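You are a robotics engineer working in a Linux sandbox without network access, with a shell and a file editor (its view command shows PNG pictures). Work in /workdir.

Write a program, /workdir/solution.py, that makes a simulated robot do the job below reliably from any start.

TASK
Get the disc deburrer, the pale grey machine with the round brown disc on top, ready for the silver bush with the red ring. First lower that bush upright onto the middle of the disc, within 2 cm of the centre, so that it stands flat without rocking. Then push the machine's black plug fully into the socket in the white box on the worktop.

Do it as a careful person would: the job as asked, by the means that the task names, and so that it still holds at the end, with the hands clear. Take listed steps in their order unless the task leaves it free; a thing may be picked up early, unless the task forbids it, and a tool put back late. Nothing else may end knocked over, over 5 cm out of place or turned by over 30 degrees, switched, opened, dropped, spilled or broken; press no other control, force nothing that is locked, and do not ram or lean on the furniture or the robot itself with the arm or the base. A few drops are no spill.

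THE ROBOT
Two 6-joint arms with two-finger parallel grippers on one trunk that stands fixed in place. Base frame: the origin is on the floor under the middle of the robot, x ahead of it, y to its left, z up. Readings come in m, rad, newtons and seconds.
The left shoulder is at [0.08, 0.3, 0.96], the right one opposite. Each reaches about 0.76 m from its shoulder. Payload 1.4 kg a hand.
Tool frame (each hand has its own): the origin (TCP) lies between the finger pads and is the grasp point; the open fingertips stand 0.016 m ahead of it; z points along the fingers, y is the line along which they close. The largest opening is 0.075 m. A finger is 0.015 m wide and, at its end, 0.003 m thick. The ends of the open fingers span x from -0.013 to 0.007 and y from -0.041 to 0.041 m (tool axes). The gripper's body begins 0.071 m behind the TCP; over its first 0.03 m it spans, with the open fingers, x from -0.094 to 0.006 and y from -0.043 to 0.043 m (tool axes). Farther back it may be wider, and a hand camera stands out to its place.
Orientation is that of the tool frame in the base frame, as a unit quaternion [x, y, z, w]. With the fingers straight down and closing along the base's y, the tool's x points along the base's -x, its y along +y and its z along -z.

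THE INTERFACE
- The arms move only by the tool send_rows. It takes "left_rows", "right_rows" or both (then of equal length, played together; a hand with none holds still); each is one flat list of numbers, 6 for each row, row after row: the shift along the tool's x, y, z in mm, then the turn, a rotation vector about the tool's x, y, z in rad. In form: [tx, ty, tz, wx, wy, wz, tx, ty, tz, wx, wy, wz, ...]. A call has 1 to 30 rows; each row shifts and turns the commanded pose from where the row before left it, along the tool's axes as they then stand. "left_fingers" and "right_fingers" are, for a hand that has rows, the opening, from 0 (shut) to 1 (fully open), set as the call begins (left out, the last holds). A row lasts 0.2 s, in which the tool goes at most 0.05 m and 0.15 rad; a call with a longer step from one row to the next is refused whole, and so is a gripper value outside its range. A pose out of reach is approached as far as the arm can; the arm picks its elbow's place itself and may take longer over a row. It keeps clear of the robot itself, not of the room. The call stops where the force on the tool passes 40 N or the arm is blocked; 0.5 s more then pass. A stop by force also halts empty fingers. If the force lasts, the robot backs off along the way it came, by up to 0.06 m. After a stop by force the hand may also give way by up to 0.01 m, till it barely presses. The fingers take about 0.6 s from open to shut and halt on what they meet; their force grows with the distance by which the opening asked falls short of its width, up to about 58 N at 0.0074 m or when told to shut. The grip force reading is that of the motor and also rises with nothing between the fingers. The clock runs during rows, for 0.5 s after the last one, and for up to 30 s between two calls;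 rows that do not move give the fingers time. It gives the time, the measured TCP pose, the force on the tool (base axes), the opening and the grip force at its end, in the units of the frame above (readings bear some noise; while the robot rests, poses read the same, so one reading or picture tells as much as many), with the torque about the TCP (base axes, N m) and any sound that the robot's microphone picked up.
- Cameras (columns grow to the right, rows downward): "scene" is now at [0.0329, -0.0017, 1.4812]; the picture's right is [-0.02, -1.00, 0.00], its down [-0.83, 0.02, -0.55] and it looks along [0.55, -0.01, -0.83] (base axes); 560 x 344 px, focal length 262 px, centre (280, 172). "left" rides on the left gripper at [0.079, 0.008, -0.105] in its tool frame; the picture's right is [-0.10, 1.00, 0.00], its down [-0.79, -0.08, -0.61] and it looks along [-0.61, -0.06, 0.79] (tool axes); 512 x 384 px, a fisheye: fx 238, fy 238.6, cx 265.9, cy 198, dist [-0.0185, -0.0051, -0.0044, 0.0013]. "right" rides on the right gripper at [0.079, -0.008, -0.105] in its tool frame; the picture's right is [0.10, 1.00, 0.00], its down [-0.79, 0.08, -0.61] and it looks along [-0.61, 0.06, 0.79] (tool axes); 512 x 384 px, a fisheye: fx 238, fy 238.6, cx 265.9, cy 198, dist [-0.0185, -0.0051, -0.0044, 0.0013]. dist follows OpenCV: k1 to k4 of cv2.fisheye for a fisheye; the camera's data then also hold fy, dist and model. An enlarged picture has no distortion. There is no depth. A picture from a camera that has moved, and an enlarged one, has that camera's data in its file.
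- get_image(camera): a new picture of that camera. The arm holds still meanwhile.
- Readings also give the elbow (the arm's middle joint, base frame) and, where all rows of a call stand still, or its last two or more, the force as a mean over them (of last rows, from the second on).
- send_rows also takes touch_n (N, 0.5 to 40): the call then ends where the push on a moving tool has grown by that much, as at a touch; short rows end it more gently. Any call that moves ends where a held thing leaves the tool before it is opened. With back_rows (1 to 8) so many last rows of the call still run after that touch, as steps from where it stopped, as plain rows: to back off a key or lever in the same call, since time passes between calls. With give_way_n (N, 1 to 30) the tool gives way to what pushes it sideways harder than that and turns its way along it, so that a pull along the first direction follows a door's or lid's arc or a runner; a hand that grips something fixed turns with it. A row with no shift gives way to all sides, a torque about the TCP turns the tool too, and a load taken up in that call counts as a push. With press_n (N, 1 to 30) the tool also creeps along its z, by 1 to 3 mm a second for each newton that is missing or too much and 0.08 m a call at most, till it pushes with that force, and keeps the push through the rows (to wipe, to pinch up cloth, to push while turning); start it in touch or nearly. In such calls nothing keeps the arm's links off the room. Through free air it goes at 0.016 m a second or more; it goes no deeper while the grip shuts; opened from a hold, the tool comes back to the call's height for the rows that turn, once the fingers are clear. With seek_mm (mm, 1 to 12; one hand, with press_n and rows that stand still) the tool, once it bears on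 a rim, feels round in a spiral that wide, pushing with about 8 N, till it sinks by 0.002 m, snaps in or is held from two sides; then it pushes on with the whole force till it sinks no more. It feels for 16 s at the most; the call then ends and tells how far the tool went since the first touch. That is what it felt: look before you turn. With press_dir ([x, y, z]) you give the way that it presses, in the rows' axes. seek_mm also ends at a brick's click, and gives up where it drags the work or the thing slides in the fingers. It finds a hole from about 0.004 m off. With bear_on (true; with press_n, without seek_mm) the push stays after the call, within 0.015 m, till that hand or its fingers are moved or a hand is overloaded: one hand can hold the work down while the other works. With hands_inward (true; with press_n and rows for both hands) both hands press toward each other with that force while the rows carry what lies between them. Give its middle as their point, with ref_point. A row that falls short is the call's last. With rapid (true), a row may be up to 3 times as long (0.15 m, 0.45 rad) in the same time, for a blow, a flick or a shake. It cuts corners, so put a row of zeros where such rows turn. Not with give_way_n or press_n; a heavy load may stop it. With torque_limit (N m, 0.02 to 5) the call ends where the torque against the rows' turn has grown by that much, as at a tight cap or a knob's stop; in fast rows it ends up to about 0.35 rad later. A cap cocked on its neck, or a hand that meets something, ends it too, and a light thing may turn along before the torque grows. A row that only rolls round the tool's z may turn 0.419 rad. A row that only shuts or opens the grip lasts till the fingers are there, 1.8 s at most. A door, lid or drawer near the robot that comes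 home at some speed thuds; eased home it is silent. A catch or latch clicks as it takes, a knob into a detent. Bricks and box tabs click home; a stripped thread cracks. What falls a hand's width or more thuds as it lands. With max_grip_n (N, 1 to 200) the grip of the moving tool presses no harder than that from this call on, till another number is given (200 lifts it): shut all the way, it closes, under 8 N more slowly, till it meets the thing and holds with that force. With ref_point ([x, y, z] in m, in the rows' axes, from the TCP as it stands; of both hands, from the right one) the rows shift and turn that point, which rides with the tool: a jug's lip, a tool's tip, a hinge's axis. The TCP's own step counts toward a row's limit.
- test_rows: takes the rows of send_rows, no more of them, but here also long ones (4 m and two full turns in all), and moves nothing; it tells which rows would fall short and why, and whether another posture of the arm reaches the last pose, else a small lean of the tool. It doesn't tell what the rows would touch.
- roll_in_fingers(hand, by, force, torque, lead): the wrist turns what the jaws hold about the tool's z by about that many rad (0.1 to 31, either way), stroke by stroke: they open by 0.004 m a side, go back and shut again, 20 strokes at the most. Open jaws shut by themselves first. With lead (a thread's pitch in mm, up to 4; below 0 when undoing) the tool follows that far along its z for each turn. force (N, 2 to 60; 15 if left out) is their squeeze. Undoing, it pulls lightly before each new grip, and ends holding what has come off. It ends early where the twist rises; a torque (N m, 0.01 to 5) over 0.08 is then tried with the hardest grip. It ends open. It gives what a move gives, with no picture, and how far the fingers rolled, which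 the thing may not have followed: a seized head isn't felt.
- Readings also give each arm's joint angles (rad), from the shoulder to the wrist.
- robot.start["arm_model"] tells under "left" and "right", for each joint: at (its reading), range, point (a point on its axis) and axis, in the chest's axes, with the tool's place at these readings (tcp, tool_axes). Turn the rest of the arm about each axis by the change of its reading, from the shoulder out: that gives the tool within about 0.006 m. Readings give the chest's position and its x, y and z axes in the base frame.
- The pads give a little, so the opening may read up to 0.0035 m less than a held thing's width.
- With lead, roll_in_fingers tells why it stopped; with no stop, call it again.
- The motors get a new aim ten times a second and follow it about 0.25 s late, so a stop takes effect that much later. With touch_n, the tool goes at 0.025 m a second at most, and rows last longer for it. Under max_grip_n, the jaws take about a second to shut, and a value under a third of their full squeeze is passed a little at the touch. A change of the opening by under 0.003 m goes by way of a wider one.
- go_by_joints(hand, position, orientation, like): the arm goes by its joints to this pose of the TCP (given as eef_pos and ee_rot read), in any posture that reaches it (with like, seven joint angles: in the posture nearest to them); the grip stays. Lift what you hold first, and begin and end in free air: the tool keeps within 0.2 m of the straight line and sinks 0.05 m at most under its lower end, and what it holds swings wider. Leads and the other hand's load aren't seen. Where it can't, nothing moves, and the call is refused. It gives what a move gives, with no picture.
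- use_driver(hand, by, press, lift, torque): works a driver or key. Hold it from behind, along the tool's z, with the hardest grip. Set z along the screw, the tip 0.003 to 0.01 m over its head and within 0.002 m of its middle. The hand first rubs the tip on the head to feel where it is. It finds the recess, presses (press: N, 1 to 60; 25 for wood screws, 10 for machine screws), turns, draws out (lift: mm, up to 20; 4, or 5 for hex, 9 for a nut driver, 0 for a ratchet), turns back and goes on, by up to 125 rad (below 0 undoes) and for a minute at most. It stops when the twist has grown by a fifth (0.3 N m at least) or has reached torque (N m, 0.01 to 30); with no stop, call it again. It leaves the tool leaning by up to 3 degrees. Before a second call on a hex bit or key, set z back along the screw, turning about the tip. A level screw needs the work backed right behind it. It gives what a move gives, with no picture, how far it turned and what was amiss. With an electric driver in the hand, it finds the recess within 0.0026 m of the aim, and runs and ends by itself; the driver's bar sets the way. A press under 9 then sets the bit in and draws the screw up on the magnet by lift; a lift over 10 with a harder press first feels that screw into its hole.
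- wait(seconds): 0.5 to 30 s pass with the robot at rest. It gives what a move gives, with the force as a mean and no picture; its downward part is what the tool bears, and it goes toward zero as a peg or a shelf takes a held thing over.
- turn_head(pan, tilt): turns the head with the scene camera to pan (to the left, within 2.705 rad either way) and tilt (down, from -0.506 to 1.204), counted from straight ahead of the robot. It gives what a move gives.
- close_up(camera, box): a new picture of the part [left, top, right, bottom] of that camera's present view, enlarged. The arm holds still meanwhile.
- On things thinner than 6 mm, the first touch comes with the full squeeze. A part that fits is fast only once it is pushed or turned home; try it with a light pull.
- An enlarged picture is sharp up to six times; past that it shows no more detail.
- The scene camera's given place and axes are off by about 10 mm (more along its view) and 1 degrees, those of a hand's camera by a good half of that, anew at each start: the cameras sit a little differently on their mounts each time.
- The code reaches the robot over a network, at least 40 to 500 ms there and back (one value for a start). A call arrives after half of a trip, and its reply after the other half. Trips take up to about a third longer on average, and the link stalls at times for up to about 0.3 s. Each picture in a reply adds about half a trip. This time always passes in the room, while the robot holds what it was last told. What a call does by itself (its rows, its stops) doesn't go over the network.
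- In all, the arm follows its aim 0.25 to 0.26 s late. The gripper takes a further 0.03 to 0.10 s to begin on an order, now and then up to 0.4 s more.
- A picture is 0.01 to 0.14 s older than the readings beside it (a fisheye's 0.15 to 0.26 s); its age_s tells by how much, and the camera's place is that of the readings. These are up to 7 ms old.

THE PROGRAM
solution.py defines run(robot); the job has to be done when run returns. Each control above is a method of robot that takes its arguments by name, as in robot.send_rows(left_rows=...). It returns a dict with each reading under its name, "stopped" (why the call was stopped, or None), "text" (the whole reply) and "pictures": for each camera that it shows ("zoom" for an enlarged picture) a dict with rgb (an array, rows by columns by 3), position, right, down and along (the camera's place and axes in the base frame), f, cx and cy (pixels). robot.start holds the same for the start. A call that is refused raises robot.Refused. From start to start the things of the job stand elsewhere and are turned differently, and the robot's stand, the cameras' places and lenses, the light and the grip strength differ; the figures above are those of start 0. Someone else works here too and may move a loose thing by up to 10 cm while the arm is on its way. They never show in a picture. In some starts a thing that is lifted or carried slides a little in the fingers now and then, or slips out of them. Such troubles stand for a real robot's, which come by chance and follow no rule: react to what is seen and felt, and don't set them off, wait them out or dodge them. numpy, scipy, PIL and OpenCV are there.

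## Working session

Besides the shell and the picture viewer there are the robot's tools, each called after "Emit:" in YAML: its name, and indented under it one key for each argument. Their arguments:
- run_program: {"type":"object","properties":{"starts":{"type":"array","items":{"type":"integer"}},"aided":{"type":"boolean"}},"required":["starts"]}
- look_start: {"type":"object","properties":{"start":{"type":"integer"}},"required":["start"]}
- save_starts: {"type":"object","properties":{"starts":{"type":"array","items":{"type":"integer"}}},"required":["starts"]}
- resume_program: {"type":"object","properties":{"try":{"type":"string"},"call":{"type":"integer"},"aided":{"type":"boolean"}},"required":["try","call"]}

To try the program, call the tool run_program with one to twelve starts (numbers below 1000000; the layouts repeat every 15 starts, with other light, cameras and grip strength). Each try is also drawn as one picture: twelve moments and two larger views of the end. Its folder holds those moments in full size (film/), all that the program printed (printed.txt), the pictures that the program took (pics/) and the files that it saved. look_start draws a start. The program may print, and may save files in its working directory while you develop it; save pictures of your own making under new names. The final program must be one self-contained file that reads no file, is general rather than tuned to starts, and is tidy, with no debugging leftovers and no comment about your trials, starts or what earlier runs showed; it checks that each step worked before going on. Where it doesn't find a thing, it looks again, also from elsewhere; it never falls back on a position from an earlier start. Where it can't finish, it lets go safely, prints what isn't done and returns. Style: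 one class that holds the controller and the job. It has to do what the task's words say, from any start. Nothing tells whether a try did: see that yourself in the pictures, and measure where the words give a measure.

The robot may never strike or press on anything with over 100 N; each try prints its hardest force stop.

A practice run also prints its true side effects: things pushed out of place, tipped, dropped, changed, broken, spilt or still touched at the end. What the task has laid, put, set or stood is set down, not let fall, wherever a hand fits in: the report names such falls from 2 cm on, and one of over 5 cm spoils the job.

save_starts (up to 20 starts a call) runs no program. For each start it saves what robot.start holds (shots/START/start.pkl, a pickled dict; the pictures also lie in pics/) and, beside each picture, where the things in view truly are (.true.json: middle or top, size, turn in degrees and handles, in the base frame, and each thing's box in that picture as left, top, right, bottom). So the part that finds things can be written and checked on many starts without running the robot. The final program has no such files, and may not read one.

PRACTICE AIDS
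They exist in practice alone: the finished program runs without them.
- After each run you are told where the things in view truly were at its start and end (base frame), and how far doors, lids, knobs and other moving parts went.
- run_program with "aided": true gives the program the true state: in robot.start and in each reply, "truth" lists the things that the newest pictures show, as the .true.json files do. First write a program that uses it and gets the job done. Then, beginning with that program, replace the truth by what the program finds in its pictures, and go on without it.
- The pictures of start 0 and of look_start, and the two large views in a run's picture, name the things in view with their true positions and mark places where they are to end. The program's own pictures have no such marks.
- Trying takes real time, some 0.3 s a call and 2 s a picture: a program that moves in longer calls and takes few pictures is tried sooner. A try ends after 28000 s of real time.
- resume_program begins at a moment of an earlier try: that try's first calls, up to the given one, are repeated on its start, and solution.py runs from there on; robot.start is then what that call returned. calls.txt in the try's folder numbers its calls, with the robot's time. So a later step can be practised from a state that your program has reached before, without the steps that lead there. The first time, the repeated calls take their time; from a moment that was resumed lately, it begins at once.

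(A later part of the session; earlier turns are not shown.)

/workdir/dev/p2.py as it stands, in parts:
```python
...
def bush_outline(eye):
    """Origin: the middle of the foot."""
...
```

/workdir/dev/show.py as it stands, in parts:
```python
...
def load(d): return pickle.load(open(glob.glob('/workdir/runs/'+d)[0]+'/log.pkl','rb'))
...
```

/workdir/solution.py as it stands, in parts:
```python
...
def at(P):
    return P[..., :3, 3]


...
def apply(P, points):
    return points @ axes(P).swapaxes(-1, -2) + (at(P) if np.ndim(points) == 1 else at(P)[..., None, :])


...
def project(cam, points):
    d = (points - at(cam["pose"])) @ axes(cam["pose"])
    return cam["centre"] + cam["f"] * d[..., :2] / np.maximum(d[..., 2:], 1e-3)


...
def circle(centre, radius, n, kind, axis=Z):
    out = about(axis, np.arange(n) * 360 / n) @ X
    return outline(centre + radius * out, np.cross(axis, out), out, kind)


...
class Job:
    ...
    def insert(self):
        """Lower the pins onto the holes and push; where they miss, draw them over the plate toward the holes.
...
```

Emit:
run_program:
  starts: [0,1,2,3,4,5,6,7,9,12,13,14]
  aided: true

```text
start 0: the program ran to its end; ended at 88 s after 44 calls; force stops 0; side effects: red-ringed short bush was let fall 5 cm into its place; picture: runs/091_start0/film.png
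truly, at the start (base frame, m): red-ringed short bush middle [0.512, 0.123, 0.899], turned 118.0 degrees; abrasive disc middle [0.597, 0.0, 0.961], turned to 0.0 degrees (shut 0.0, open 360.0); disc deburrer plug middle [0.632, -0.117, 0.891], turned -1.0 degrees; socket middle [0.557, -0.147, 0.898], turned 90.0 degrees; reject bin middle [0.64, 0.26, 0.915], turned 90.0 degrees; disc deburrer cord middle [0.642, -0.142, 0.889]; suction head middle [0.595, -0.53, 0.89], turned 90.0 degrees; vent button middle [0.595, -0.53, 0.922], slid to -0.0 (shut 0.0, open 0.003); machined bush middle [0.8, -0.142, 0.902], turned 90.0 degrees; finished part carrier middle [0.8, -0.11, 0.876], turned 90.0 degrees
truly, at the end (base frame, m): red-ringed short bush middle [0.598, 0.165, 0.9], turned -162.0 degrees; abrasive disc middle [0.597, 0.0, 0.961], turned to 0.0 degrees (shut 0.0, open 360.0); disc deburrer plug middle [0.632, -0.117, 0.891], turned -1.0 degrees; socket middle [0.557, -0.147, 0.898], turned 90.0 degrees; reject bin middle [0.64, 0.26, 0.915], turned 90.0 degrees; disc deburrer cord middle [0.642, -0.142, 0.889]; suction head middle [0.595, -0.53, 0.89], turned 90.0 degrees; vent button middle [0.595, -0.53, 0.922], slid to -0.0 (shut 0.0, open 0.003); machined bush middle [0.8, -0.142, 0.902], turned 90.0 degrees; finished part carrier middle [0.8, -0.11, 0.876], turned 90.0 degrees
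truly, parts that move: abrasive disc turns from 0 (shut) to 360 (open) degrees: 0 at the start, 0 to 0 on the way, 0 at the end; vent button slides from 0 (shut) to 3 (open) mm: -0 at the start, -0 to -0 on the way, -0 at the end
upright

start 1: the program ran to its end; ended at 97 s after 43 calls; force stops 0; side effects: bush was dropped, not set down; red-ringed short bush was let fall 5 cm into its place; picture: runs/091_start1/film.png
truly, at the start (base frame, m): red-ringed short bush middle [0.561, 0.149, 0.899], turned 23.0 degrees; abrasive disc middle [0.647, 0.0, 0.961], turned to 0.0 degrees (shut 0.0, open 360.0); disc deburrer plug middle [0.68, -0.16, 0.891], turned -9.0 degrees; socket middle [0.607, -0.147, 0.898], turned 90.0 degrees; reject bin middle [0.69, 0.26, 0.915], turned 90.0 degrees; disc deburrer cord middle [0.689, -0.145, 0.889]; suction head middle [0.645, -0.53, 0.89], turned 90.0 degrees; vent button middle [0.645, -0.53, 0.922], slid to -0.0 (shut 0.0, open 0.003)
truly, at the end (base frame, m): red-ringed short bush middle [0.618, 0.119, 0.899], turned 20.0 degrees; abrasive disc middle [0.647, 0.0, 0.961], turned to 0.0 degrees (shut 0.0, open 360.0); disc deburrer plug middle [0.68, -0.16, 0.891], turned -9.0 degrees; socket middle [0.607, -0.147, 0.898], turned 90.0 degrees; reject bin middle [0.69, 0.26, 0.915], turned 90.0 degrees; disc deburrer cord middle [0.689, -0.145, 0.889]; suction head middle [0.645, -0.53, 0.89], turned 90.0 degrees; vent button middle [0.645, -0.53, 0.922], slid to -0.0 (shut 0.0, open 0.003)
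truly, parts that move: abrasive disc turns from 0 (shut) to 360 (open) degrees: 0 at the start, 0 to 0 on the way, 0 at the end; vent button slides from 0 (shut) to 3 (open) mm: -0 at the start, -0 to -0 on the way, -0 at the end; parts scale tare button slides from 0 (shut) to 2 (open) mm: -0 at the start, -0 to -0 on the way, -0 at the end
upright

start 2: the program ran to its end; ended at 156 s after 86 calls; force stops 0; side effects: none; picture: runs/091_start2/film.png
truly, at the start (base frame, m): red-ringed short bush middle [0.558, 0.12, 0.899], turned -127.0 degrees; abrasive disc middle [0.597, 0.0, 0.961], turned to 0.0 degrees (shut 0.0, open 360.0); disc deburrer plug middle [0.666, -0.14, 0.891], turned 35.0 degrees; socket middle [0.557, -0.147, 0.898], turned 90.0 degrees; reject bin middle [0.64, 0.26, 0.915], turned 90.0 degrees; suction head middle [0.595, -0.53, 0.89], turned 90.0 degrees; vent button middle [0.595, -0.53, 0.922], slid to -0.0 (shut 0.0, open 0.003); disc deburrer cord middle [0.667, -0.144, 0.888]; machined bush middle [0.8, -0.142, 0.902], turned 90.0 degrees; finished part carrier middle [0.8, -0.11, 0.876], turned 90.0 degrees
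truly, at the end (base frame, m): red-ringed short bush middle [0.56, 0.14, 0.899], turned -28.0 degrees; abrasive disc middle [0.597, 0.0, 0.961], turned to 0.0 degrees (shut 0.0, open 360.0); disc deburrer plug middle [0.666, -0.14, 0.891], turned 35.0 degrees; socket middle [0.557, -0.147, 0.898], turned 90.0 degrees; reject bin middle [0.64, 0.265, 0.915], turned 87.0 degrees; suction head middle [0.595, -0.53, 0.89], turned 90.0 degrees; vent button middle [0.595, -0.53, 0.922], slid to -0.0 (shut 0.0, open 0.003); disc deburrer cord middle [0.667, -0.144, 0.888]; machined bush middle [0.8, -0.142, 0.902], turned 90.0 degrees; finished part carrier middle [0.8, -0.11, 0.876], turned 90.0 degrees
truly, parts that move: abrasive disc turns from 0 (shut) to 360 (open) degrees: 0 at the start, 0 to 0 on the way, 0 at the end; vent button slides from 0 (shut) to 3 (open) mm: -0 at the start, -0 to -0 on the way, -0 at the end; parts scale tare button slides from 0 (shut) to 2 (open) mm: -0 at the start, -0 to -0 on the way, -0 at the end
upright

start 3: the program ran to its end; ended at 91 s after 42 calls; force stops 0; side effects: none; picture: runs/091_start3/film.png
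truly, at the start (base frame, m): red-ringed short bush middle [0.515, 0.207, 0.899], turned -164.0 degrees; abrasive disc middle [0.597, 0.05, 0.961], turned to 0.0 degrees (shut 0.0, open 360.0); disc deburrer plug middle [0.651, -0.085, 0.891], turned 25.0 degrees; socket middle [0.557, -0.097, 0.898], turned 90.0 degrees; reject bin middle [0.64, 0.31, 0.915], turned 90.0 degrees; suction head middle [0.595, -0.48, 0.89], turned 90.0 degrees; vent button middle [0.595, -0.48, 0.922], slid to -0.0 (shut 0.0, open 0.003); disc deburrer cord middle [0.653, -0.094, 0.887]; black nest plate middle [0.499, -0.687, 0.8], turned 90.0 degrees
truly, at the end (base frame, m): red-ringed short bush middle [0.576, 0.185, 0.899], turned 180.0 degrees; abrasive disc middle [0.597, 0.05, 0.961], turned to 0.0 degrees (shut 0.0, open 360.0); disc deburrer plug middle [0.651, -0.085, 0.891], turned 25.0 degrees; socket middle [0.557, -0.097, 0.898], turned 90.0 degrees; suction head middle [0.595, -0.48, 0.89], turned 90.0 degrees; vent button middle [0.595, -0.48, 0.922], slid to -0.0 (shut 0.0, open 0.003); reject bin middle [0.64, 0.31, 0.915], turned 90.0 degrees; disc deburrer cord middle [0.653, -0.094, 0.887]; black nest plate middle [0.499, -0.687, 0.8], turned 90.0 degrees
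truly, parts that move: abrasive disc turns from 0 (shut) to 360 (open) degrees: 0 at the start, 0 to 0 on the way, 0 at the end; vent button slides from 0 (shut) to 3 (open) mm: -0 at the start, -0 to -0 on the way, -0 at the end; parts scale tare button slides from 0 (shut) to 2 (open) mm: -0 at the start, -0 to -0 on the way, -0 at the end
What the left hand held has slipped out.
upright

start 4: the program ran to its end; ended at 156 s after 80 calls; force stops 0; side effects: none; picture: runs/091_start4/film.png
truly, at the start (base frame, m): red-ringed short bush middle [0.515, 0.197, 0.899], turned 65.0 degrees; abrasive disc middle [0.597, 0.05, 0.961], turned to 0.0 degrees (shut 0.0, open 360.0); disc deburrer plug middle [0.646, -0.088, 0.891], turned 89.0 degrees; socket middle [0.557, -0.097, 0.898], turned 90.0 degrees; reject bin middle [0.64, 0.31, 0.915], turned 90.0 degrees; suction head middle [0.595, -0.48, 0.89], turned 90.0 degrees; vent button middle [0.595, -0.48, 0.922], slid to -0.0 (shut 0.0, open 0.003); disc deburrer cord middle [0.66, -0.081, 0.886]; black nest plate middle [0.499, -0.687, 0.8], turned 90.0 degrees
truly, at the end (base frame, m): red-ringed short bush middle [0.58, 0.188, 0.899], turned -89.0 degrees; abrasive disc middle [0.597, 0.05, 0.961], turned to 0.0 degrees (shut 0.0, open 360.0); disc deburrer plug middle [0.646, -0.088, 0.891], turned 89.0 degrees; socket middle [0.557, -0.097, 0.898], turned 90.0 degrees; suction head middle [0.595, -0.48, 0.89], turned 90.0 degrees; vent button middle [0.595, -0.48, 0.922], slid to -0.0 (shut 0.0, open 0.003); reject bin middle [0.648, 0.324, 0.915], turned 87.0 degrees; disc deburrer cord middle [0.66, -0.081, 0.886]; black nest plate middle [0.499, -0.687, 0.8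], turned 90.0 degrees
truly, parts that move: abrasive disc turns from 0 (shut) to 360 (open) degrees: 0 at the start, 0 to 0 on the way, 0 at the end; vent button slides from 0 (shut) to 3 (open) mm: -0 at the start, -0 to -0 on the way, -0 at the end; parts scale tare button slides from 0 (shut) to 2 (open) mm: -0 at the start, -0 to -0 on the way, -0 at the end
upright

start 5: the program ran to its end; ended at 92 s after 43 calls; force stops 0; side effects: red-ringed short bush was let fall 5 cm into its place; picture: runs/091_start5/film.png
truly, at the start (base frame, m): red-ringed short bush middle [0.561, 0.119, 0.899], turned -80.0 degrees; abrasive disc middle [0.647, 0.0, 0.961], turned to 0.0 degrees (shut 0.0, open 360.0); disc deburrer plug middle [0.688, -0.166, 0.891], turned -129.0 degrees; socket middle [0.607, -0.147, 0.898], turned 90.0 degrees; reject bin middle [0.69, 0.26, 0.915], turned 90.0 degrees; disc deburrer cord middle [0.665, -0.113, 0.901]; suction head middle [0.645, -0.53, 0.89], turned 90.0 degrees; vent button middle [0.645, -0.53, 0.922], slid to -0.0 (shut 0.0, open 0.003)
truly, at the end (base frame, m): red-ringed short bush middle [0.652, 0.173, 0.9], turned -36.0 degrees; abrasive disc middle [0.647, 0.0, 0.961], turned to 0.0 degrees (shut 0.0, open 360.0); disc deburrer plug middle [0.688, -0.166, 0.891], turned -129.0 degrees; socket middle [0.607, -0.147, 0.898], turned 90.0 degrees; reject bin middle [0.69, 0.26, 0.915], turned 90.0 degrees; disc deburrer cord middle [0.665, -0.113, 0.901]; suction head middle [0.645, -0.53, 0.89], turned 90.0 degrees; vent button middle [0.645, -0.53, 0.922], slid to -0.0 (shut 0.0, open 0.003)
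truly, parts that move: abrasive disc turns from 0 (shut) to 360 (open) degrees: 0 at the start, 0 to 0 on the way, 0 at the end; vent button slides from 0 (shut) to 3 (open) mm: -0 at the start, -0 to -0 on the way, -0 at the end
upright

start 6: the program ran to its end; ended at 458 s after 170 calls; force stops 0; side effects: bush tipped; picture: runs/091_start6/film.png
truly, at the start (base frame, m): red-ringed short bush middle [0.577, 0.139, 0.899], turned 96.0 degrees; abrasive disc middle [0.597, 0.0, 0.961], turned to 0.0 degrees (shut 0.0, open 360.0); disc deburrer plug middle [0.652, -0.14, 0.891], turned 154.0 degrees; socket middle [0.557, -0.147, 0.898], turned 90.0 degrees; reject bin middle [0.64, 0.26, 0.915], turned 90.0 degrees; suction head middle [0.595, -0.53, 0.89], turned 90.0 degrees; vent button middle [0.595, -0.53, 0.922], slid to -0.0 (shut 0.0, open 0.003); disc deburrer cord middle [0.656, -0.115, 0.887]; machined bush middle [0.8, -0.142, 0.902], turned 90.0 degrees; finished part carrier middle [0.8, -0.11, 0.876], turned 90.0 degrees
truly, at the end (base frame, m): red-ringed short bush middle [0.551, 0.144, 0.887], turned -113.0 degrees; abrasive disc middle [0.597, 0.0, 0.961], turned to 0.0 degrees (shut 0.0, open 360.0); disc deburrer plug middle [0.652, -0.14, 0.891], turned 154.0 degrees; socket middle [0.557, -0.147, 0.898], turned 90.0 degrees; reject bin middle [0.651, 0.272, 0.915], turned 92.0 degrees; suction head middle [0.595, -0.53, 0.89], turned 90.0 degrees; vent button middle [0.595, -0.53, 0.922], slid to -0.0 (shut 0.0, open 0.003); disc deburrer cord middle [0.656, -0.115, 0.887]; machined bush middle [0.8, -0.142, 0.902], turned 90.0 degrees; finished part carrier middle [0.8, -0.11, 0.876], turned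 90.0 degrees
truly, parts that move: abrasive disc turns from 0 (shut) to 360 (open) degrees: 0 at the start, 0 to 0 on the way, 0 at the end; vent button slides from 0 (shut) to 3 (open) mm: -0 at the start, -0 to -0 on the way, -0 at the end
dev time cap

start 7: the program ran to its end; ended at 168 s after 88 calls; force stops 0; side effects: none; picture: runs/091_start7/film.png
truly, at the start (base frame, m): red-ringed short bush middle [0.556, 0.136, 0.899], turned 160.0 degrees; abrasive disc middle [0.597, 0.0, 0.961], turned to 0.0 degrees (shut 0.0, open 360.0); disc deburrer plug middle [0.629, -0.163, 0.891], turned 12.0 degrees; socket middle [0.557, -0.147, 0.898], turned 90.0 degrees; reject bin middle [0.64, 0.26, 0.915], turned 90.0 degrees; suction head middle [0.595, -0.53, 0.89], turned 90.0 degrees; vent button middle [0.595, -0.53, 0.922], slid to -0.0 (shut 0.0, open 0.003); machined bush middle [0.8, -0.142, 0.902], turned 90.0 degrees; finished part carrier middle [0.8, -0.11, 0.876], turned 90.0 degrees
truly, at the end (base frame, m): red-ringed short bush middle [0.568, 0.14, 0.899], turned -174.0 degrees; abrasive disc middle [0.597, 0.0, 0.961], turned to 0.0 degrees (shut 0.0, open 360.0); disc deburrer plug middle [0.629, -0.163, 0.891], turned 12.0 degrees; socket middle [0.557, -0.147, 0.898], turned 90.0 degrees; disc deburrer cord middle [0.645, -0.154, 0.886]; reject bin middle [0.65, 0.273, 0.915], turned 86.0 degrees; suction head middle [0.595, -0.53, 0.89], turned 90.0 degrees; vent button middle [0.595, -0.53, 0.922], slid to -0.0 (shut 0.0, open 0.003); machined bush middle [0.8, -0.142, 0.902], turned 90.0 degrees; finished part carrier middle [0.8, -0.11, 0.876], turned 90.0 degrees
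truly, parts that move: abrasive disc turns from 0 (shut) to 360 (open) degrees: 0 at the start, 0 to 0 on the way, 0 at the end; vent button slides from 0 (shut) to 3 (open) mm: -0 at the start, -0 to -0 on the way, -0 at the end
upright

start 9: the program ran to its end; ended at 82 s after 42 calls; force stops 0; side effects: none; picture: runs/091_start9/film.png
truly, at the start (base frame, m): red-ringed short bush middle [0.541, 0.029, 0.899], turned 176.0 degrees; abrasive disc middle [0.597, -0.1, 0.961], turned to 0.0 degrees (shut 0.0, open 360.0); disc deburrer plug middle [0.66, -0.245, 0.891], turned -27.0 degrees; socket middle [0.557, -0.247, 0.898], turned 90.0 degrees; disc deburrer cord middle [0.649, -0.238, 0.887]; reject bin middle [0.64, 0.16, 0.915], turned 90.0 degrees; suction head middle [0.595, -0.63, 0.89], turned 90.0 degrees; vent button middle [0.595, -0.63, 0.922], slid to -0.0 (shut 0.0, open 0.003); machined bush middle [0.8, -0.242, 0.902], turned 90.0 degrees; finished part carrier middle [0.8, -0.21, 0.876], turned 90.0 degrees
truly, at the end (base frame, m): red-ringed short bush middle [0.59, 0.082, 0.899], turned -155.0 degrees; abrasive disc middle [0.597, -0.1, 0.961], turned to 0.0 degrees (shut 0.0, open 360.0); disc deburrer plug middle [0.66, -0.245, 0.891], turned -27.0 degrees; socket middle [0.557, -0.247, 0.898], turned 90.0 degrees; disc deburrer cord middle [0.649, -0.238, 0.887]; reject bin middle [0.64, 0.16, 0.915], turned 90.0 degrees; suction head middle [0.595, -0.63, 0.89], turned 90.0 degrees; vent button middle [0.595, -0.63, 0.922], slid to -0.0 (shut 0.0, open 0.003); machined bush middle [0.8, -0.242, 0.902], turned 90.0 degrees; finished part carrier middle [0.8, -0.21, 0.876], turned 90.0 degrees
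truly, parts that move: abrasive disc turns from 0 (shut) to 360 (open) degrees: 0 at the start, 0 to 0 on the way, 0 at the end; vent button slides from 0 (shut) to 3 (open) mm: -0 at the start, -0 to -0 on the way, -0 at the end
upright

start 12: the program ran to its end; ended at 451 s after 164 calls; force stops 0; side effects: bush tipped; bush is still touched; picture: runs/091_start12/film.png
truly, at the start (base frame, m): red-ringed short bush middle [0.524, 0.12, 0.899], turned -163.0 degrees; abrasive disc middle [0.597, 0.0, 0.961], turned to 0.0 degrees (shut 0.0, open 360.0); disc deburrer plug middle [0.671, -0.136, 0.891], turned 96.0 degrees; socket middle [0.557, -0.147, 0.898], turned 90.0 degrees; reject bin middle [0.64, 0.26, 0.915], turned 90.0 degrees; suction head middle [0.595, -0.53, 0.89], turned 90.0 degrees; vent button middle [0.595, -0.53, 0.922], slid to -0.0 (shut 0.0, open 0.003); machined bush middle [0.8, -0.142, 0.902], turned 90.0 degrees; finished part carrier middle [0.8, -0.11, 0.876], turned 90.0 degrees
truly, at the end (base frame, m): red-ringed short bush middle [0.552, 0.144, 0.905], turned 91.0 degrees; abrasive disc middle [0.597, 0.0, 0.961], turned to 0.0 degrees (shut 0.0, open 360.0); disc deburrer plug middle [0.671, -0.136, 0.891], turned 96.0 degrees; socket middle [0.557, -0.147, 0.898], turned 90.0 degrees; brass chip middle [0.605, 0.165, 0.871], turned 168.0 degrees; brass chip middle [0.625, 0.158, 0.871], turned -39.0 degrees; brass chip middle [0.644, 0.168, 0.871], turned 138.0 degrees; brass chip middle [0.663, 0.166, 0.871], turned -137.0 degrees; brass chip middle [0.683, 0.16, 0.871], turned 153.0 degrees; reject bin middle [0.64, 0.261, 0.915], turned 90.0 degrees; suction head middle [0.595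, -0.53, 0.89], turned 90.0 degrees; vent button middle [0.595, -0.53, 0.922], slid to -0.0 (shut 0.0, open 0.003); parts scale middle [0.87, 0.09, 0.879], turned 90.0 degrees; sample tin middle [0.88, 0.27, 0.9], turned 90.0 degrees; lid middle [0.88, 0.27, 0.933], turned 90.0 degrees; finished part carrier middle [0.8, -0.11, 0.876], turned 90.0 degrees
truly, parts that move: abrasive disc turns from 0 (shut) to 360 (open) degrees: 0 at the start, 0 to 0 on the way, 0 at the end; vent button slides from 0 (shut) to 3 (open) mm: -0 at the start, -0 to -0 on the way, -0 at the end; parts scale tare button slides from 0 (shut) to 2 (open) mm: -0 at the start, -0 to -0 on the way, -0 at the end
dev time cap

start 13: the program ran to its end; ended at 451 s after 163 calls; force stops 1, the hardest at 40 N; side effects: bush tipped; bush is still touched; picture: runs/091_start13/film.png
truly, at the start (base frame, m): red-ringed short bush middle [0.568, 0.098, 0.899], turned 152.0 degrees; abrasive disc middle [0.647, -0.05, 0.961], turned to 0.0 degrees (shut 0.0, open 360.0); disc deburrer plug middle [0.713, -0.201, 0.891], turned 3.0 degrees; socket middle [0.607, -0.197, 0.898], turned 90.0 degrees; reject bin middle [0.69, 0.21, 0.915], turned 90.0 degrees; suction head middle [0.645, -0.58, 0.89], turned 90.0 degrees; vent button middle [0.645, -0.58, 0.922], slid to -0.0 (shut 0.0, open 0.003)
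truly, at the end (base frame, m): red-ringed short bush middle [0.592, 0.09, 0.887], turned 89.0 degrees; abrasive disc middle [0.647, -0.05, 0.961], turned to 0.0 degrees (shut 0.0, open 360.0); disc deburrer plug middle [0.713, -0.201, 0.891], turned 3.0 degrees; socket middle [0.607, -0.197, 0.898], turned 90.0 degrees; brass chip middle [0.655, 0.115, 0.871], turned 168.0 degrees; brass chip middle [0.675, 0.108, 0.871], turned -39.0 degrees; brass chip middle [0.694, 0.118, 0.871], turned 138.0 degrees; brass chip middle [0.713, 0.116, 0.871], turned -137.0 degrees; brass chip middle [0.733, 0.11, 0.871], turned 153.0 degrees; brass chip middle [0.743, 0.089, 0.871], turned 119.0 degrees; reject bin middle [0.693, 0.215, 0.915], turned 88.0 degrees; parts scale middle [0.92, 0.04, 0.879], turned 90.0 degrees; finished part carrier middle [0.85, -0.16, 0.876], turned 90.0 degrees; sample tin middle [0.93, 0.22, 0.9], turned 90.0 degrees; lid middle [0.93, 0.22, 0.933], turned 90.0 degrees; suction head middle [0.645, -0.58, 0.89], turned 90.0 degrees
truly, parts that move: abrasive disc turns from 0 (shut) to 360 (open) degrees: 0 at the start, 0 to 0 on the way, 0 at the end; vent button slides from 0 (shut) to 3 (open) mm: -0 at the start, -0 to -0 on the way, -0 at the end
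dev time cap

start 14: the program ran to its end; ended at 83 s after 41 calls; force stops 0; side effects: none; picture: runs/091_start14/film.png
truly, at the start (base frame, m): red-ringed short bush middle [0.5, 0.163, 0.899], turned 71.0 degrees; abrasive disc middle [0.547, 0.0, 0.961], turned to 0.0 degrees (shut 0.0, open 360.0); disc deburrer plug middle [0.594, -0.179, 0.891], turned -77.0 degrees; socket middle [0.507, -0.147, 0.898], turned 90.0 degrees; disc deburrer cord middle [0.583, -0.143, 0.89]; suction head middle [0.545, -0.53, 0.89], turned 90.0 degrees; vent button middle [0.545, -0.53, 0.922], slid to -0.0 (shut 0.0, open 0.003); reject bin middle [0.59, 0.26, 0.915], turned 90.0 degrees; machined bush middle [0.75, -0.142, 0.902], turned 90.0 degrees; finished part carrier middle [0.75, -0.11, 0.876], turned 90.0 degrees; square cover plate middle [0.826, -0.31, 0.871], turned 86.0 degrees; square cover plate middle [0.828, -0.415, 0.871], turned 91.0 degrees; black nest plate middle [0.449, -0.737, 0.8], turned 90.0 degrees; machined bush middle [0.818, -0.142, 0.902], turned 90.0 degrees
truly, at the end (base frame, m): red-ringed short bush middle [0.517, 0.12, 0.899], turned 33.0 degrees; abrasive disc middle [0.547, 0.0, 0.961], turned to 0.0 degrees (shut 0.0, open 360.0); disc deburrer plug middle [0.594, -0.179, 0.891], turned -77.0 degrees; socket middle [0.507, -0.147, 0.898], turned 90.0 degrees; disc deburrer cord middle [0.583, -0.143, 0.89]; suction head middle [0.545, -0.53, 0.89], turned 90.0 degrees; vent button middle [0.545, -0.53, 0.922], slid to -0.0 (shut 0.0, open 0.003); reject bin middle [0.59, 0.26, 0.915], turned 90.0 degrees; machined bush middle [0.75, -0.142, 0.902], turned 90.0 degrees; finished part carrier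 middle [0.75, -0.11, 0.876], turned 90.0 degrees; square cover plate middle [0.826, -0.31, 0.871], turned 86.0 degrees; square cover plate middle [0.828, -0.415, 0.871], turned 91.0 degrees; black nest plate middle [0.449, -0.737, 0.8], turned 90.0 degrees; machined bush middle [0.818, -0.142, 0.902], turned 90.0 degrees
truly, parts that move: abrasive disc turns from 0 (shut) to 360 (open) degrees: 0 at the start, 0 to 0 on the way, 0 at the end; vent button slides from 0 (shut) to 3 (open) mm: -0 at the start, -0 to -0 on the way, -0 at the end
upright
```

```bash
cd /workdir/runs; for s in 2 4 7 6 12 13 0 1 3 5 9 14; do echo "== $s"; grep '^\*' 091_start$s/lines.txt | sed -n '/TILTED/,$p' | grep -v STAGED | cut -c1-150; done
```

```text
== 2
* 34  56.3 TILTED 180 TRUE [  3. 129.  71.] yaw -79.0 tilt 43
* 41  67.2 bush from head [  3.1 148.8 -79.3] TRUE [-23. 151.  18.] yaw -92.0 tilt 90
* 41  67.2 plan righting 0.79 [0, 180, -1, 0, 90, 0]
* 60 100.5 bush width 34.2 TRUE [-24. 153.  17.] yaw -89.0 tilt 90
* 60 100.5 upright 1 lean 12
* 65 108.1 drawn in 0.0342 0.0 -2.0 TRUE [-54. 138.  28.] yaw -89.0 tilt 90
* 70 122.0 turned 0.0342 TRUE [-42. 135.  50.] yaw -27.0 tilt 16
* 79 131.2 end 0.034 TRUE [-49. 139.  32.] yaw -26.0 tilt 13
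* 86 149.5 bush from head [-39.8 138.4 -96.4] TRUE [-37. 140.  29.] yaw -28.0 tilt 0
== 4
* 35  61.8 TILTED 90 TRUE [  9. 127.  83.] yaw 52.0 tilt 48
* 42  73.1 bush from head [-16.5 195.9 -79.8] TRUE [-45. 195.  17.] yaw -88.0 tilt 90
* 42  73.1 plan righting 3.63 [1, 180, 2, 0, 85, 0]
* 57 101.9 bush width 25.1 TRUE [-45. 196.  17.] yaw -90.0 tilt 90
* 57 101.9 upright -5 lean 11
* 61 109.7 drawn in 0.0251 0.0 2.0 TRUE [-44. 142.  30.] yaw -90.0 tilt 90
* 66 124.2 turned 0.0251 TRUE [-37. 137.  40.] yaw -98.0 tilt 21
* 73 132.7 end 0.0251 TRUE [-40. 138.  33.] yaw -98.0 tilt 20
* 80 149.2 bush from head [-16.2 137.9 -97.3] TRUE [-17. 138.  29.] yaw -89.0 tilt 0
== 7
* 37  63.3 TILTED 135 TRUE [ -2. 127.  74.] yaw -168.0 tilt 50
* 44  75.3 bush from head [ -1.8 125.7 -80.1] TRUE [-29. 125.  18.] yaw -88.0 tilt 90
* 44  75.3 plan righting 1.81 [0, 180, -9, -12, 90, 0]
* 68 117.9 bush width 34.3 TRUE [-29. 126.  17.] yaw -96.0 tilt 90
* 68 117.9 upright 1 lean 12
* 72 125.2 drawn in 0.0343 0.0 1.0 TRUE [-47. 142.  28.] yaw -83.0 tilt 91
* 77 139.5 turned 0.034 TRUE [-42. 138.  35.] yaw -170.0 tilt 17
* 81 144.4 end 0.034 TRUE [-42. 138.  32.] yaw -170.0 tilt 16
* 88 161.9 bush from head [-29.4 139.8 -97.6] TRUE [-29. 140.  29.] yaw -174.0 tilt 0
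== 6
* 34  67.3 TILTED 200 TRUE [ -3. 141.  74.] yaw 107.0 tilt 39
* 41  80.3 bush from head [  5.7 165.2 -79.2] TRUE [-14. 179.  17.] yaw -114.0 tilt 90
* 41  80.3 plan righting 10.08 [2, 0, -106, 6, 10, 10]
* 47 105.2 end 0.0699 TRUE [-14. 179.  17.] yaw -114.0 tilt 90
* 54 121.9 bush from head [  5.6 165.2 -79.2] TRUE [-14. 179.  17.] yaw -114.0 tilt 90
* 54 121.9 plan righting 10.06 [2, 0, -106, 6, 10, 10]
* 60 146.1 end 0.0699 TRUE [-14. 179.  17.] yaw -114.0 tilt 90
* 67 162.5 bush from head [  5.6 165.1 -79.2] TRUE [-14. 179.  17.] yaw -114.0 tilt 90
* 67 162.5 plan righting 10.31 [2, 0, -106, 6, 15, 10]
* 73 187.7 end 0.0699 TRUE [-14. 179.  17.] yaw -114.0 tilt 90
* 80 205.7 bush from head [  5.6 165.2 -79.2] TRUE [-14. 179.  17.] yaw -114.0 tilt 90
* 80 205.7 plan righting 10.31 [2, 0, -106, 6, 5, 10]
* 86 229.8 end 0.0699 TRUE [-14. 179.  17.] yaw -114.0 tilt 90
* 93 246.7 bush from head [  5.6 165.2 -79.2] TRUE [-14. 179.  17.] yaw -114.0 tilt 90
* 93 246.7 plan righting 11.54 [2, 0, -112, 0, 0, 10]
* 98 270.6 end 0.068 TRUE [-14. 179.  17.] yaw -114.0 tilt 90
*105 287.2 bush from head [  5.7 165.2 -79.2] TRUE [-14. 179.  17.] yaw -114.0 tilt 90
*105 287.2 plan righting 10.34 [2, 0, -106, 6, 15, 10]
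*111 311.5 end 0.0699 TRUE [-14. 179.  17.] yaw -114.0 tilt 90
*118 329.2 bush from head [  5.7 165.2 -79.2] TRUE [-14. 179.  17.] yaw -114.0 tilt 90
*118 329.2 plan righting 15.63 [2, 180, 73, 6, 20, -10]
*142 386.8 bush width 61.2 TRUE [-14. 179.  17.] yaw -113.0 tilt 90
*146 397.5 drawn in 0.0612 0.0 73.0 TRUE [-46. 144.  17.] yaw -113.0 tilt 90
*146 397.5 end 0.0612 TRUE [-46. 144.  17.] yaw -113.0 tilt 90
*153 416.3 bush from head [-24.2 130.7 -79.8] TRUE [-46. 144.  17.] yaw -113.0 tilt 90
*153 416.3 plan righting 0.99 [0, 180, -21, 0, 90, 0]
*164 442.8 end 0.0483 TRUE [-46. 144.  17.] yaw -113.0 tilt 90
*170 453.7 bush from head [-24.  130.7 -80.1] TRUE [-46. 144.  17.] yaw -113.0 tilt 90
*170 453.7 plan righting 1.35 [0, 180, -9, 12, 90, 0]
*170 453.7 GAVE UP dev time cap
== 12
* 36  62.9 TILTED -135 TRUE [ -5. 151.  86.] yaw -85.0 tilt 49
* 43  74.2 bush from head [ -5.8 186.6 -80.4] TRUE [-39. 185.  17.] yaw 89.0 tilt 90
* 43  74.2 plan righting 1.93 [1, 180, 4, 6, 90, 0]
* 56 125.8 end 0.0429 TRUE [-39. 185.  17.] yaw 89.0 tilt 90
* 62 135.0 bush from head [ -5.8 186.6 -80.4] TRUE [-39. 185.  17.] yaw 89.0 tilt 90
* 62 135.0 plan righting 2.07 [1, 180, -1, 0, 85, 0]
* 74 184.1 end 0.0408 TRUE [-39. 185.  17.] yaw 89.0 tilt 90
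* 80 193.0 bush from head [ -5.8 186.5 -80.4] TRUE [-39. 185.  17.] yaw 89.0 tilt 90
* 80 193.0 plan righting 3.2 [1, 180, -1, 0, 45, 0]
* 98 251.6 bush width 25.1 TRUE [-39. 185.  17.] yaw 92.0 tilt 90
* 98 251.6 upright -44 lean 13
*102 258.1 drawn in 0.0251 0.0 -2.0 TRUE [-51. 136.  17.] yaw 97.0 tilt 90
*102 258.1 end 0.0251 TRUE [-51. 136.  17.] yaw 97.0 tilt 90
*108 268.4 bush from head [-18.4 142.2 -80.7] TRUE [-51. 140.  18.] yaw 92.0 tilt 90
*108 268.4 plan righting 0.83 [0, 180, 0, 0, 90, 0]
*121 320.5 end 0.0481 TRUE [-51. 140.  18.] yaw 92.0 tilt 90
*127 329.9 bush from head [-18.4 142.2 -80.7] TRUE [-51. 140.  18.] yaw 92.0 tilt 90
*127 329.9 plan righting 1.74 [1, 180, 0, 0, 90, 0]
*139 379.9 end 0.041 TRUE [-51. 140.  18.] yaw 92.0 tilt 90
*145 389.0 bush from head [-18.4 142.2 -80.8] TRUE [-51. 140.  18.] yaw 92.0 tilt 90
*145 389.0 plan righting 1.3 [0, 180, -11, -12, 90, 0]
*163 449.3 bush width 34.3 TRUE [-49. 142.  17.] yaw 82.0 tilt 90
*163 449.3 upright 0 lean 13
*164 451.4 GAVE UP dev time cap
== 13
* 36  63.2 TILTED 160 TRUE [ 20. 120.  43.] yaw 149.0 tilt 35
* 44  75.5 bush from head [ 24.6 112.7 -79.2] TRUE [  6. 131.  18.] yaw 54.0 tilt 90
* 44  75.5 plan righting 4.05 [0, 180, -21, 12, 55, 0]
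* 63 144.8 bush width 34.0 TRUE [  7. 129.  17.] yaw 69.0 tilt 90
* 63 144.8 upright -34 lean 26
* 67 151.7 drawn in 0.034 0.0 -2.0 TRUE [-42. 138.  17.] yaw 81.0 tilt 91
* 67 151.7 end 0.034 TRUE [-42. 138.  17.] yaw 81.0 tilt 91
* 73 162.2 bush from head [-17.5 130.9 -79.8] TRUE [-42. 133.  18.] yaw 89.0 tilt 90
* 73 162.2 plan righting 2.45 [0, 180, -6, -6, 90, 0]
* 85 216.3 end 0.05 TRUE [-42. 133.  18.] yaw 89.0 tilt 90
* 91 226.4 bush from head [-17.5 130.9 -79.8] TRUE [-42. 133.  18.] yaw 89.0 tilt 90
* 91 226.4 plan righting 3.0 [1, 180, 0, 0, 90, 0]
*104 279.4 end 0.041 TRUE [-42. 133.  18.] yaw 89.0 tilt 90
*110 289.9 bush from head [-17.4 130.9 -79.8] TRUE [-42. 133.  18.] yaw 89.0 tilt 90
*110 289.9 plan righting 3.24 [1, 180, 0, 0, 40, 0]
*129 357.8 bush width 25.2 TRUE [-42. 133.  17.] yaw 89.0 tilt 90
*129 357.8 upright -48 lean 26
*134 364.3 drawn in 0.025 0.0 -0.0 TRUE [-52. 139.  17.] yaw 89.0 tilt 90
*134 364.3 end 0.025 TRUE [-52. 139.  17.] yaw 89.0 tilt 90
*140 378.5 bush from head [-27.3 134.8 -79.7] TRUE [-52. 137.  18.] yaw 89.0 tilt 90
*140 378.5 plan righting 2.81 [0, 180, -5, -6, 45, 0]
*159 444.6 bush width 34.0 TRUE [-51. 138.  17.] yaw 85.0 tilt 90
*159 444.6 upright -43 lean 26
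*163 450.4 drawn in 0.034 0.0 -1.0 TRUE [-55. 140.  17.] yaw 89.0 tilt 91
*163 450.4 end 0.034 TRUE [-55. 140.  17.] yaw 89.0 tilt 91
*163 450.4 GAVE UP dev time cap
== 0
* 37  67.4 TILTED -90 TRUE [ -3. 154.  84.] yaw 164.0 tilt 47
* 44  81.1 bush from head [ -1.9 165.9 -97. ] TRUE [  1. 165.  30.] yaw -162.0 tilt 4
== 1
* 35  71.3 TILTED 0 TRUE [ -7. 124.  76.] yaw 21.0 tilt 23
* 43  89.0 bush from head [-24.9 121.3 -97.5] TRUE [-29. 119.  29.] yaw 20.0 tilt 0
== 3
* 34  62.9 TILTED 45 TRUE [-21. 135.  29.] yaw 180.0 tilt 0
* 42  82.7 bush from head [-17.2 134.5 -98. ] TRUE [-21. 135.  29.] yaw 180.0 tilt 0
== 5
* 36  69.6 TILTED -80 TRUE [  1. 154.  79.] yaw -27.0 tilt 46
* 43  85.1 bush from head [  5.3 173.1 -96.8] TRUE [  5. 173.  30.] yaw -36.0 tilt 4
== 9
* 34  59.7 TILTED -45 TRUE [ -7. 166.  33.] yaw -154.0 tilt 19
* 42  75.7 bush from head [ -8.  181.6 -96.3] TRUE [ -7. 182.  29.] yaw -155.0 tilt 0
== 14
* 33  59.9 TILTED 20 TRUE [ -8. 127.  56.] yaw 43.0 tilt 36
* 41  76.6 bush from head [-27.3 124.1 -97.5] TRUE [-30. 120.  29.] yaw 33.0 tilt 0
```

```bash
cd /workdir/runs; echo 12; sed -n '/^\* 43 .*plan/,/^\* 74/p;/^\*108 .*plan/,/^\*139/p' 091_start12/lines.txt | cut -c1-160; echo 13; sed -n '/^\* 73 .*plan/,/^\*104/p' 091_start13/lines.txt | cut -c1-160; echo 6;  sed -n '/^\* 41 .*plan/,/^\* 47/p;/^\*153 .*plan/,/^\*164/p' 091_start6/lines.txt | cut -c1-160; grep -h SEND 091_start13/lines.txt
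```

```text
12
* 43  74.2 plan righting 1.93 [1, 180, 4, 6, 90, 0]
  48 117.2 settle left 2.7 3 [-0.6  0.8 -2.5  0.   0.2 -0.3] lead [ 4.5  2.5  4.7  0.9 -0.8 -2.9]
  50 118.5 bush 0.66 0.96
  50 118.5 bush shift [0.7 5.9 3.7] tilt 88.7 TRUE [-39. 185.  17.] yaw 89.0 tilt 90
  51 120.2 settle left 4.2 1 [ 0.4 -1.2 -4.  -0.2  0.2 -0.1] lead [ 4.1  3.8  8.7  1.  -1.1 -2.9]
  54 124.5 settle left 0.8 2 [ 0.3  0.5 -0.5  0.   0.  -0.1] lead [ 2.3  5.  -2.7  1.2 -0.1 -3.1]
  56 125.8 bush 0.00 0.00
* 56 125.8 end 0.0429 TRUE [-39. 185.  17.] yaw 89.0 tilt 90
  61 135.0 bearings left True 0.83 1.00 [ 0.2  0.3 -0.2  0.1  0.  -0.1]
* 62 135.0 bush from head [ -5.8 186.6 -80.4] TRUE [-39. 185.  17.] yaw 89.0 tilt 90
* 62 135.0 plan righting 2.07 [1, 180, -1, 0, 85, 0]
  65 174.6 settle left 1.7 1 [-0.2 -1.6 -0.3  0.2 -0.2  0.8] lead [ 1.8  4.6 -3.7  1.1  0.2 -3.2]
  67 175.9 bush 0.68 0.95
  67 175.9 bush shift [0.1 6.4 3.6] tilt 88.5 TRUE [-39. 185.  17.] yaw 89.0 tilt 90
  69 178.7 settle left 0.9 2 [ 0.7  0.4 -0.4  0.   0.2 -0.2] lead [-1.   4.5  2.   1.2 -0.4 -3. ]
  72 182.8 settle left 0.6 2 [-0.1  0.6 -0.3  0.1 -0.1  0.1] lead [ 2.6  5.  -3.9  1.3  0.3 -3.1]
  74 184.1 bush 0.00 0.00
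* 74 184.1 end 0.0408 TRUE [-39. 185.  17.] yaw 89.0 tilt 90
*108 268.4 plan righting 0.83 [0, 180, 0, 0, 90, 0]
 113 311.9 settle left 2.6 3 [-0.7  0.2 -2.5  0.1 -0.1  0.2] lead [ 0.2  3.9  6.6  0.8 -0.6 -3.2]
 115 313.1 bush 0.64 1.00
 115 313.1 bush shift [1.7 7.9 5. ] tilt 88.7 TRUE [-51. 140.  18.] yaw 92.0 tilt 90
 117 316.0 settle left 1.9 2 [-0.9  0.6 -1.6 -0.1  0.3 -0.1] lead [ 1.6  1.3 10.8  0.8 -1.2 -3.4]
 119 319.2 settle left 0.8 1 [-0.3 -0.7 -0.3 -0.1 -0.2  0.7] lead [-1.2  1.5 -4.1  1.3 -0.1 -3.4]
 121 320.5 bush 0.00 0.00
*121 320.5 end 0.0481 TRUE [-51. 140.  18.] yaw 92.0 tilt 90
 126 329.9 bearings left True 0.80 1.00 [-0.  -0.6  0.5  0.1  0.2  0.1]
*127 329.9 bush from head [-18.4 142.2 -80.7] TRUE [-51. 140.  18.] yaw 92.0 tilt 90
*127 329.9 plan righting 1.74 [1, 180, 0, 0, 90, 0]
 132 372.3 settle left 0.7 3 [ 0.1  0.2 -0.7  0.1 -0.3 -0.1] lead [-0.3  4.9  4.9  0.6 -0.7 -3.1]
 134 373.6 bush 0.63 1.00
 134 373.6 bush shift [1.2 5.9 4.5] tilt 88.6 TRUE [-51. 140.  18.] yaw 92.0 tilt 90
 135 375.4 settle left 0.6 1 [ 0.2 -0.1  0.5 -0.3 -0.5  0.1] lead [-0.5  5.1  4.4  0.9 -0.3 -3.2]
 137 378.6 settle left 2.4 1 [-1.1 -1.2 -1.8  0.2 -0.   0.5] lead [-0.2  4.2 -2.6  1.  -0.2 -3.3]
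 139 379.9 bush 0.00 0.00
*139 379.9 end 0.041 TRUE [-51. 140.  18.] yaw 92.0 tilt 90
13
* 73 162.2 plan righting 2.45 [0, 180, -6, -6, 90, 0]
  77 207.2 settle left 2.7 2 [ 0.8 -0.8  2.4 -0.1 -0.1  0.2] lead [  0.7  -1.9 -12.    1.3   2.4   0.4]
  79 208.5 bush 0.67 1.00
  79 208.5 bush shift [-2.   6.1  2.3] tilt 89.1 TRUE [-42. 133.  18.] yaw 89.0 tilt 90
  81 211.8 settle left 3.9 2 [ 0.2 -0.4 -3.9 -0.2  0.4 -0.2] lead [ 0.7  1.7 -0.6  1.1  1.2  0.3]
  83 214.9 settle left 2.1 1 [-1.9  0.6  0.7 -0.2 -0.2 -0.4] lead [ -0.8   1.8 -13.    1.9   2.7   0.4]
  85 216.3 bush 0.42 1.00
* 85 216.3 end 0.05 TRUE [-42. 133.  18.] yaw 89.0 tilt 90
  90 226.4 bearings left True 0.82 1.00 [-0.2 -0.  -0.   0.   0.   0. ]
* 91 226.4 bush from head [-17.5 130.9 -79.8] TRUE [-42. 133.  18.] yaw 89.0 tilt 90
* 91 226.4 plan righting 3.0 [1, 180, 0, 0, 90, 0]
  95 269.3 settle left 1.2 2 [ 0.8  0.3  0.9 -0.2 -0.   0.2] lead [  0.6  -2.  -10.1   1.3   2.3   0.1]
  97 270.6 bush 0.69 1.00
  97 270.6 bush shift [-2.6  6.9  2.8] tilt 89.0 TRUE [-42. 133.  18.] yaw 89.0 tilt 90
  99 273.8 settle left 0.4 2 [ 0.3 -0.2 -0.2  0.1  0.1 -0. ] lead [-0.7  2.5 -1.9  1.1  1.6  0.4]
 102 278.1 settle left 1.8 2 [ 0.4 -0.5  1.7 -0.1 -0.2 -0.3] lead [  0.5   2.8 -11.2   1.5   2.6   0.8]
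 104 279.4 bush 0.00 0.00
*104 279.4 end 0.041 TRUE [-42. 133.  18.] yaw 89.0 tilt 90
6
* 41  80.3 plan righting 10.08 [2, 0, -106, 6, 10, 10]
  45 103.4 settle left 0.8 1 [-0.3 -0.  -0.7  0.2  0.5  0.2] lead [-0.4 -0.1 -4.9  0.1  0.7 -0.4]
  47 105.2 bush 0.00 0.00
* 47 105.2 end 0.0699 TRUE [-14. 179.  17.] yaw -114.0 tilt 90
*153 416.3 plan righting 0.99 [0, 180, -21, 0, 90, 0]
 156 432.4 settle left 1.0 1 [ 0.4  0.8  0.4  0.  -0.3  0.1] lead [-2.4 -1.9 -6.4  0.   0.6  0. ]
 158 434.0 bush 0.66 1.00
 158 434.0 bush shift [5.5 5.6 5.6] tilt 89.3 TRUE [-46. 144.  17.] yaw -113.0 tilt 90
 160 437.9 settle left 1.6 2 [-0.4  0.3 -1.5 -0.1  0.2 -0.2] lead [ 1.1  0.8 -0.3  0.1  0.2 -0.1]
 162 441.3 settle left 1.7 1 [ 0.6  0.6  1.5  0.1 -0.1  0.3] lead [-1.4  0.4 -7.1  0.1  0.3 -0.1]
 164 442.8 bush 0.00 0.00
*164 442.8 end 0.0483 TRUE [-46. 144.  17.] yaw -113.0 tilt 90
* 36  63.2 SEND left False stopped in row 14 (left hand): the force on the tool passed its limit at 40 N (the re []
```

```bash
cd /workdir/dev; cat > t_e.py <<'E'
import sys,pickle,numpy as np,cv2
sys.path.insert(0,'/workdir'); import solution as S
from solution import *
out=[]
for s in (12,13,6):
    L=pickle.load(open('/workdir/runs/091_start%d/log.pkl'%s,'rb'))
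    es=[l for l in L['log'] if l['fn']=='find_bush' and l['cam']['pose'][2,3]<1.3 and l['out']['score']<.45]
    print(s,[(round(float(l['out']['score']),2),l['tag']) for l in es])
    for e in (es[:1]+es[-1:]):
        im=L['pics'][e['pic']].copy(); cam=e['cam']
        for P,col in ((e['args'][0][len(e['args'][0])//2] if e['args'][0] is not None else None,(255,255,0)),(e['out']['pose'],(0,255,0))):
            if P is None: continue
            o=bush_outline(apply(inv(P),at(cam['pose']))); o=o[o[:,10]>0]
            for u in project(cam,apply(P,o[:,:3])).astype(int): cv2.circle(im,tuple(map(int,u)),1,col,-1)
        out.append(cv2.resize(im,(420,420)))
while len(out)<6: out.append(out[0]*0)
cv2.imwrite('t.png',np.vstack([np.hstack(out[:3]),np.hstack(out[3:6])])[...,::-1])
E
python3 t_e.py; sed -n '/^def bush_outline/,/^def bush_poses/p' p2.py
```

```text
12 [(0.0, 'rise 0.03'), (0.0, 'rise 0.03'), (0.0, 'rise 0.03'), (0.0, 'rise 0.03')]
13 [(0.42, 'rise 0.03'), (0.0, 'rise 0.03')]
6 [(0.0, 'rise 0.07'), (0.0, 'rise 0.07'), (0.0, 'rise 0.07'), (0.0, 'rise 0.07'), (0.0, 'rise 0.07'), (0.0, 'rise 0.07'), (0.0, 'rise 0.03')]
def bush_outline(eye):
    """Origin: the middle of the foot."""
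    bands = [facing(circle(h * Z, NECK, 32, RED), eye) for h in (RING - 0.0024, RING + 0.0025)]
    bands[0][..., 6:9], bands[1][..., 6:9] = -Z, Z
    top, sole = [joined(circle(h * Z, 0.00465, 12, DARK), circle(h * Z, radius, n, EITHER)) + 0 * eye[..., None, :1]
                 for h, radius, n in ((BUSH_HEIGHT, 0.0127, 24), (0.0005, BARREL, 32))]
    top[..., 10] = unit(eye - BUSH_HEIGHT * Z)[..., 2:] > 0.15
    sole[..., 10] = unit(eye)[..., 2:] < -0.15
    sole[..., 12:, 10] = np.maximum(sole[..., 12:, 10], facing(circle(0 * Z, BARREL, 32, EITHER), eye)[..., 10])
    upper = joined(rod(eye, 0.04 * Z, 0.055 * Z, NECK, 8, EITHER), top, *bands)
    upper[..., 10] *= unit(eye)[..., 2:] > -0.85    # else the barrel hides the neck
    return joined(rod(eye, 0.002 * Z, 0.032 * Z, BARREL, 12, EITHER), sole, upper)


def bush_poses(cam, places, lying):
```

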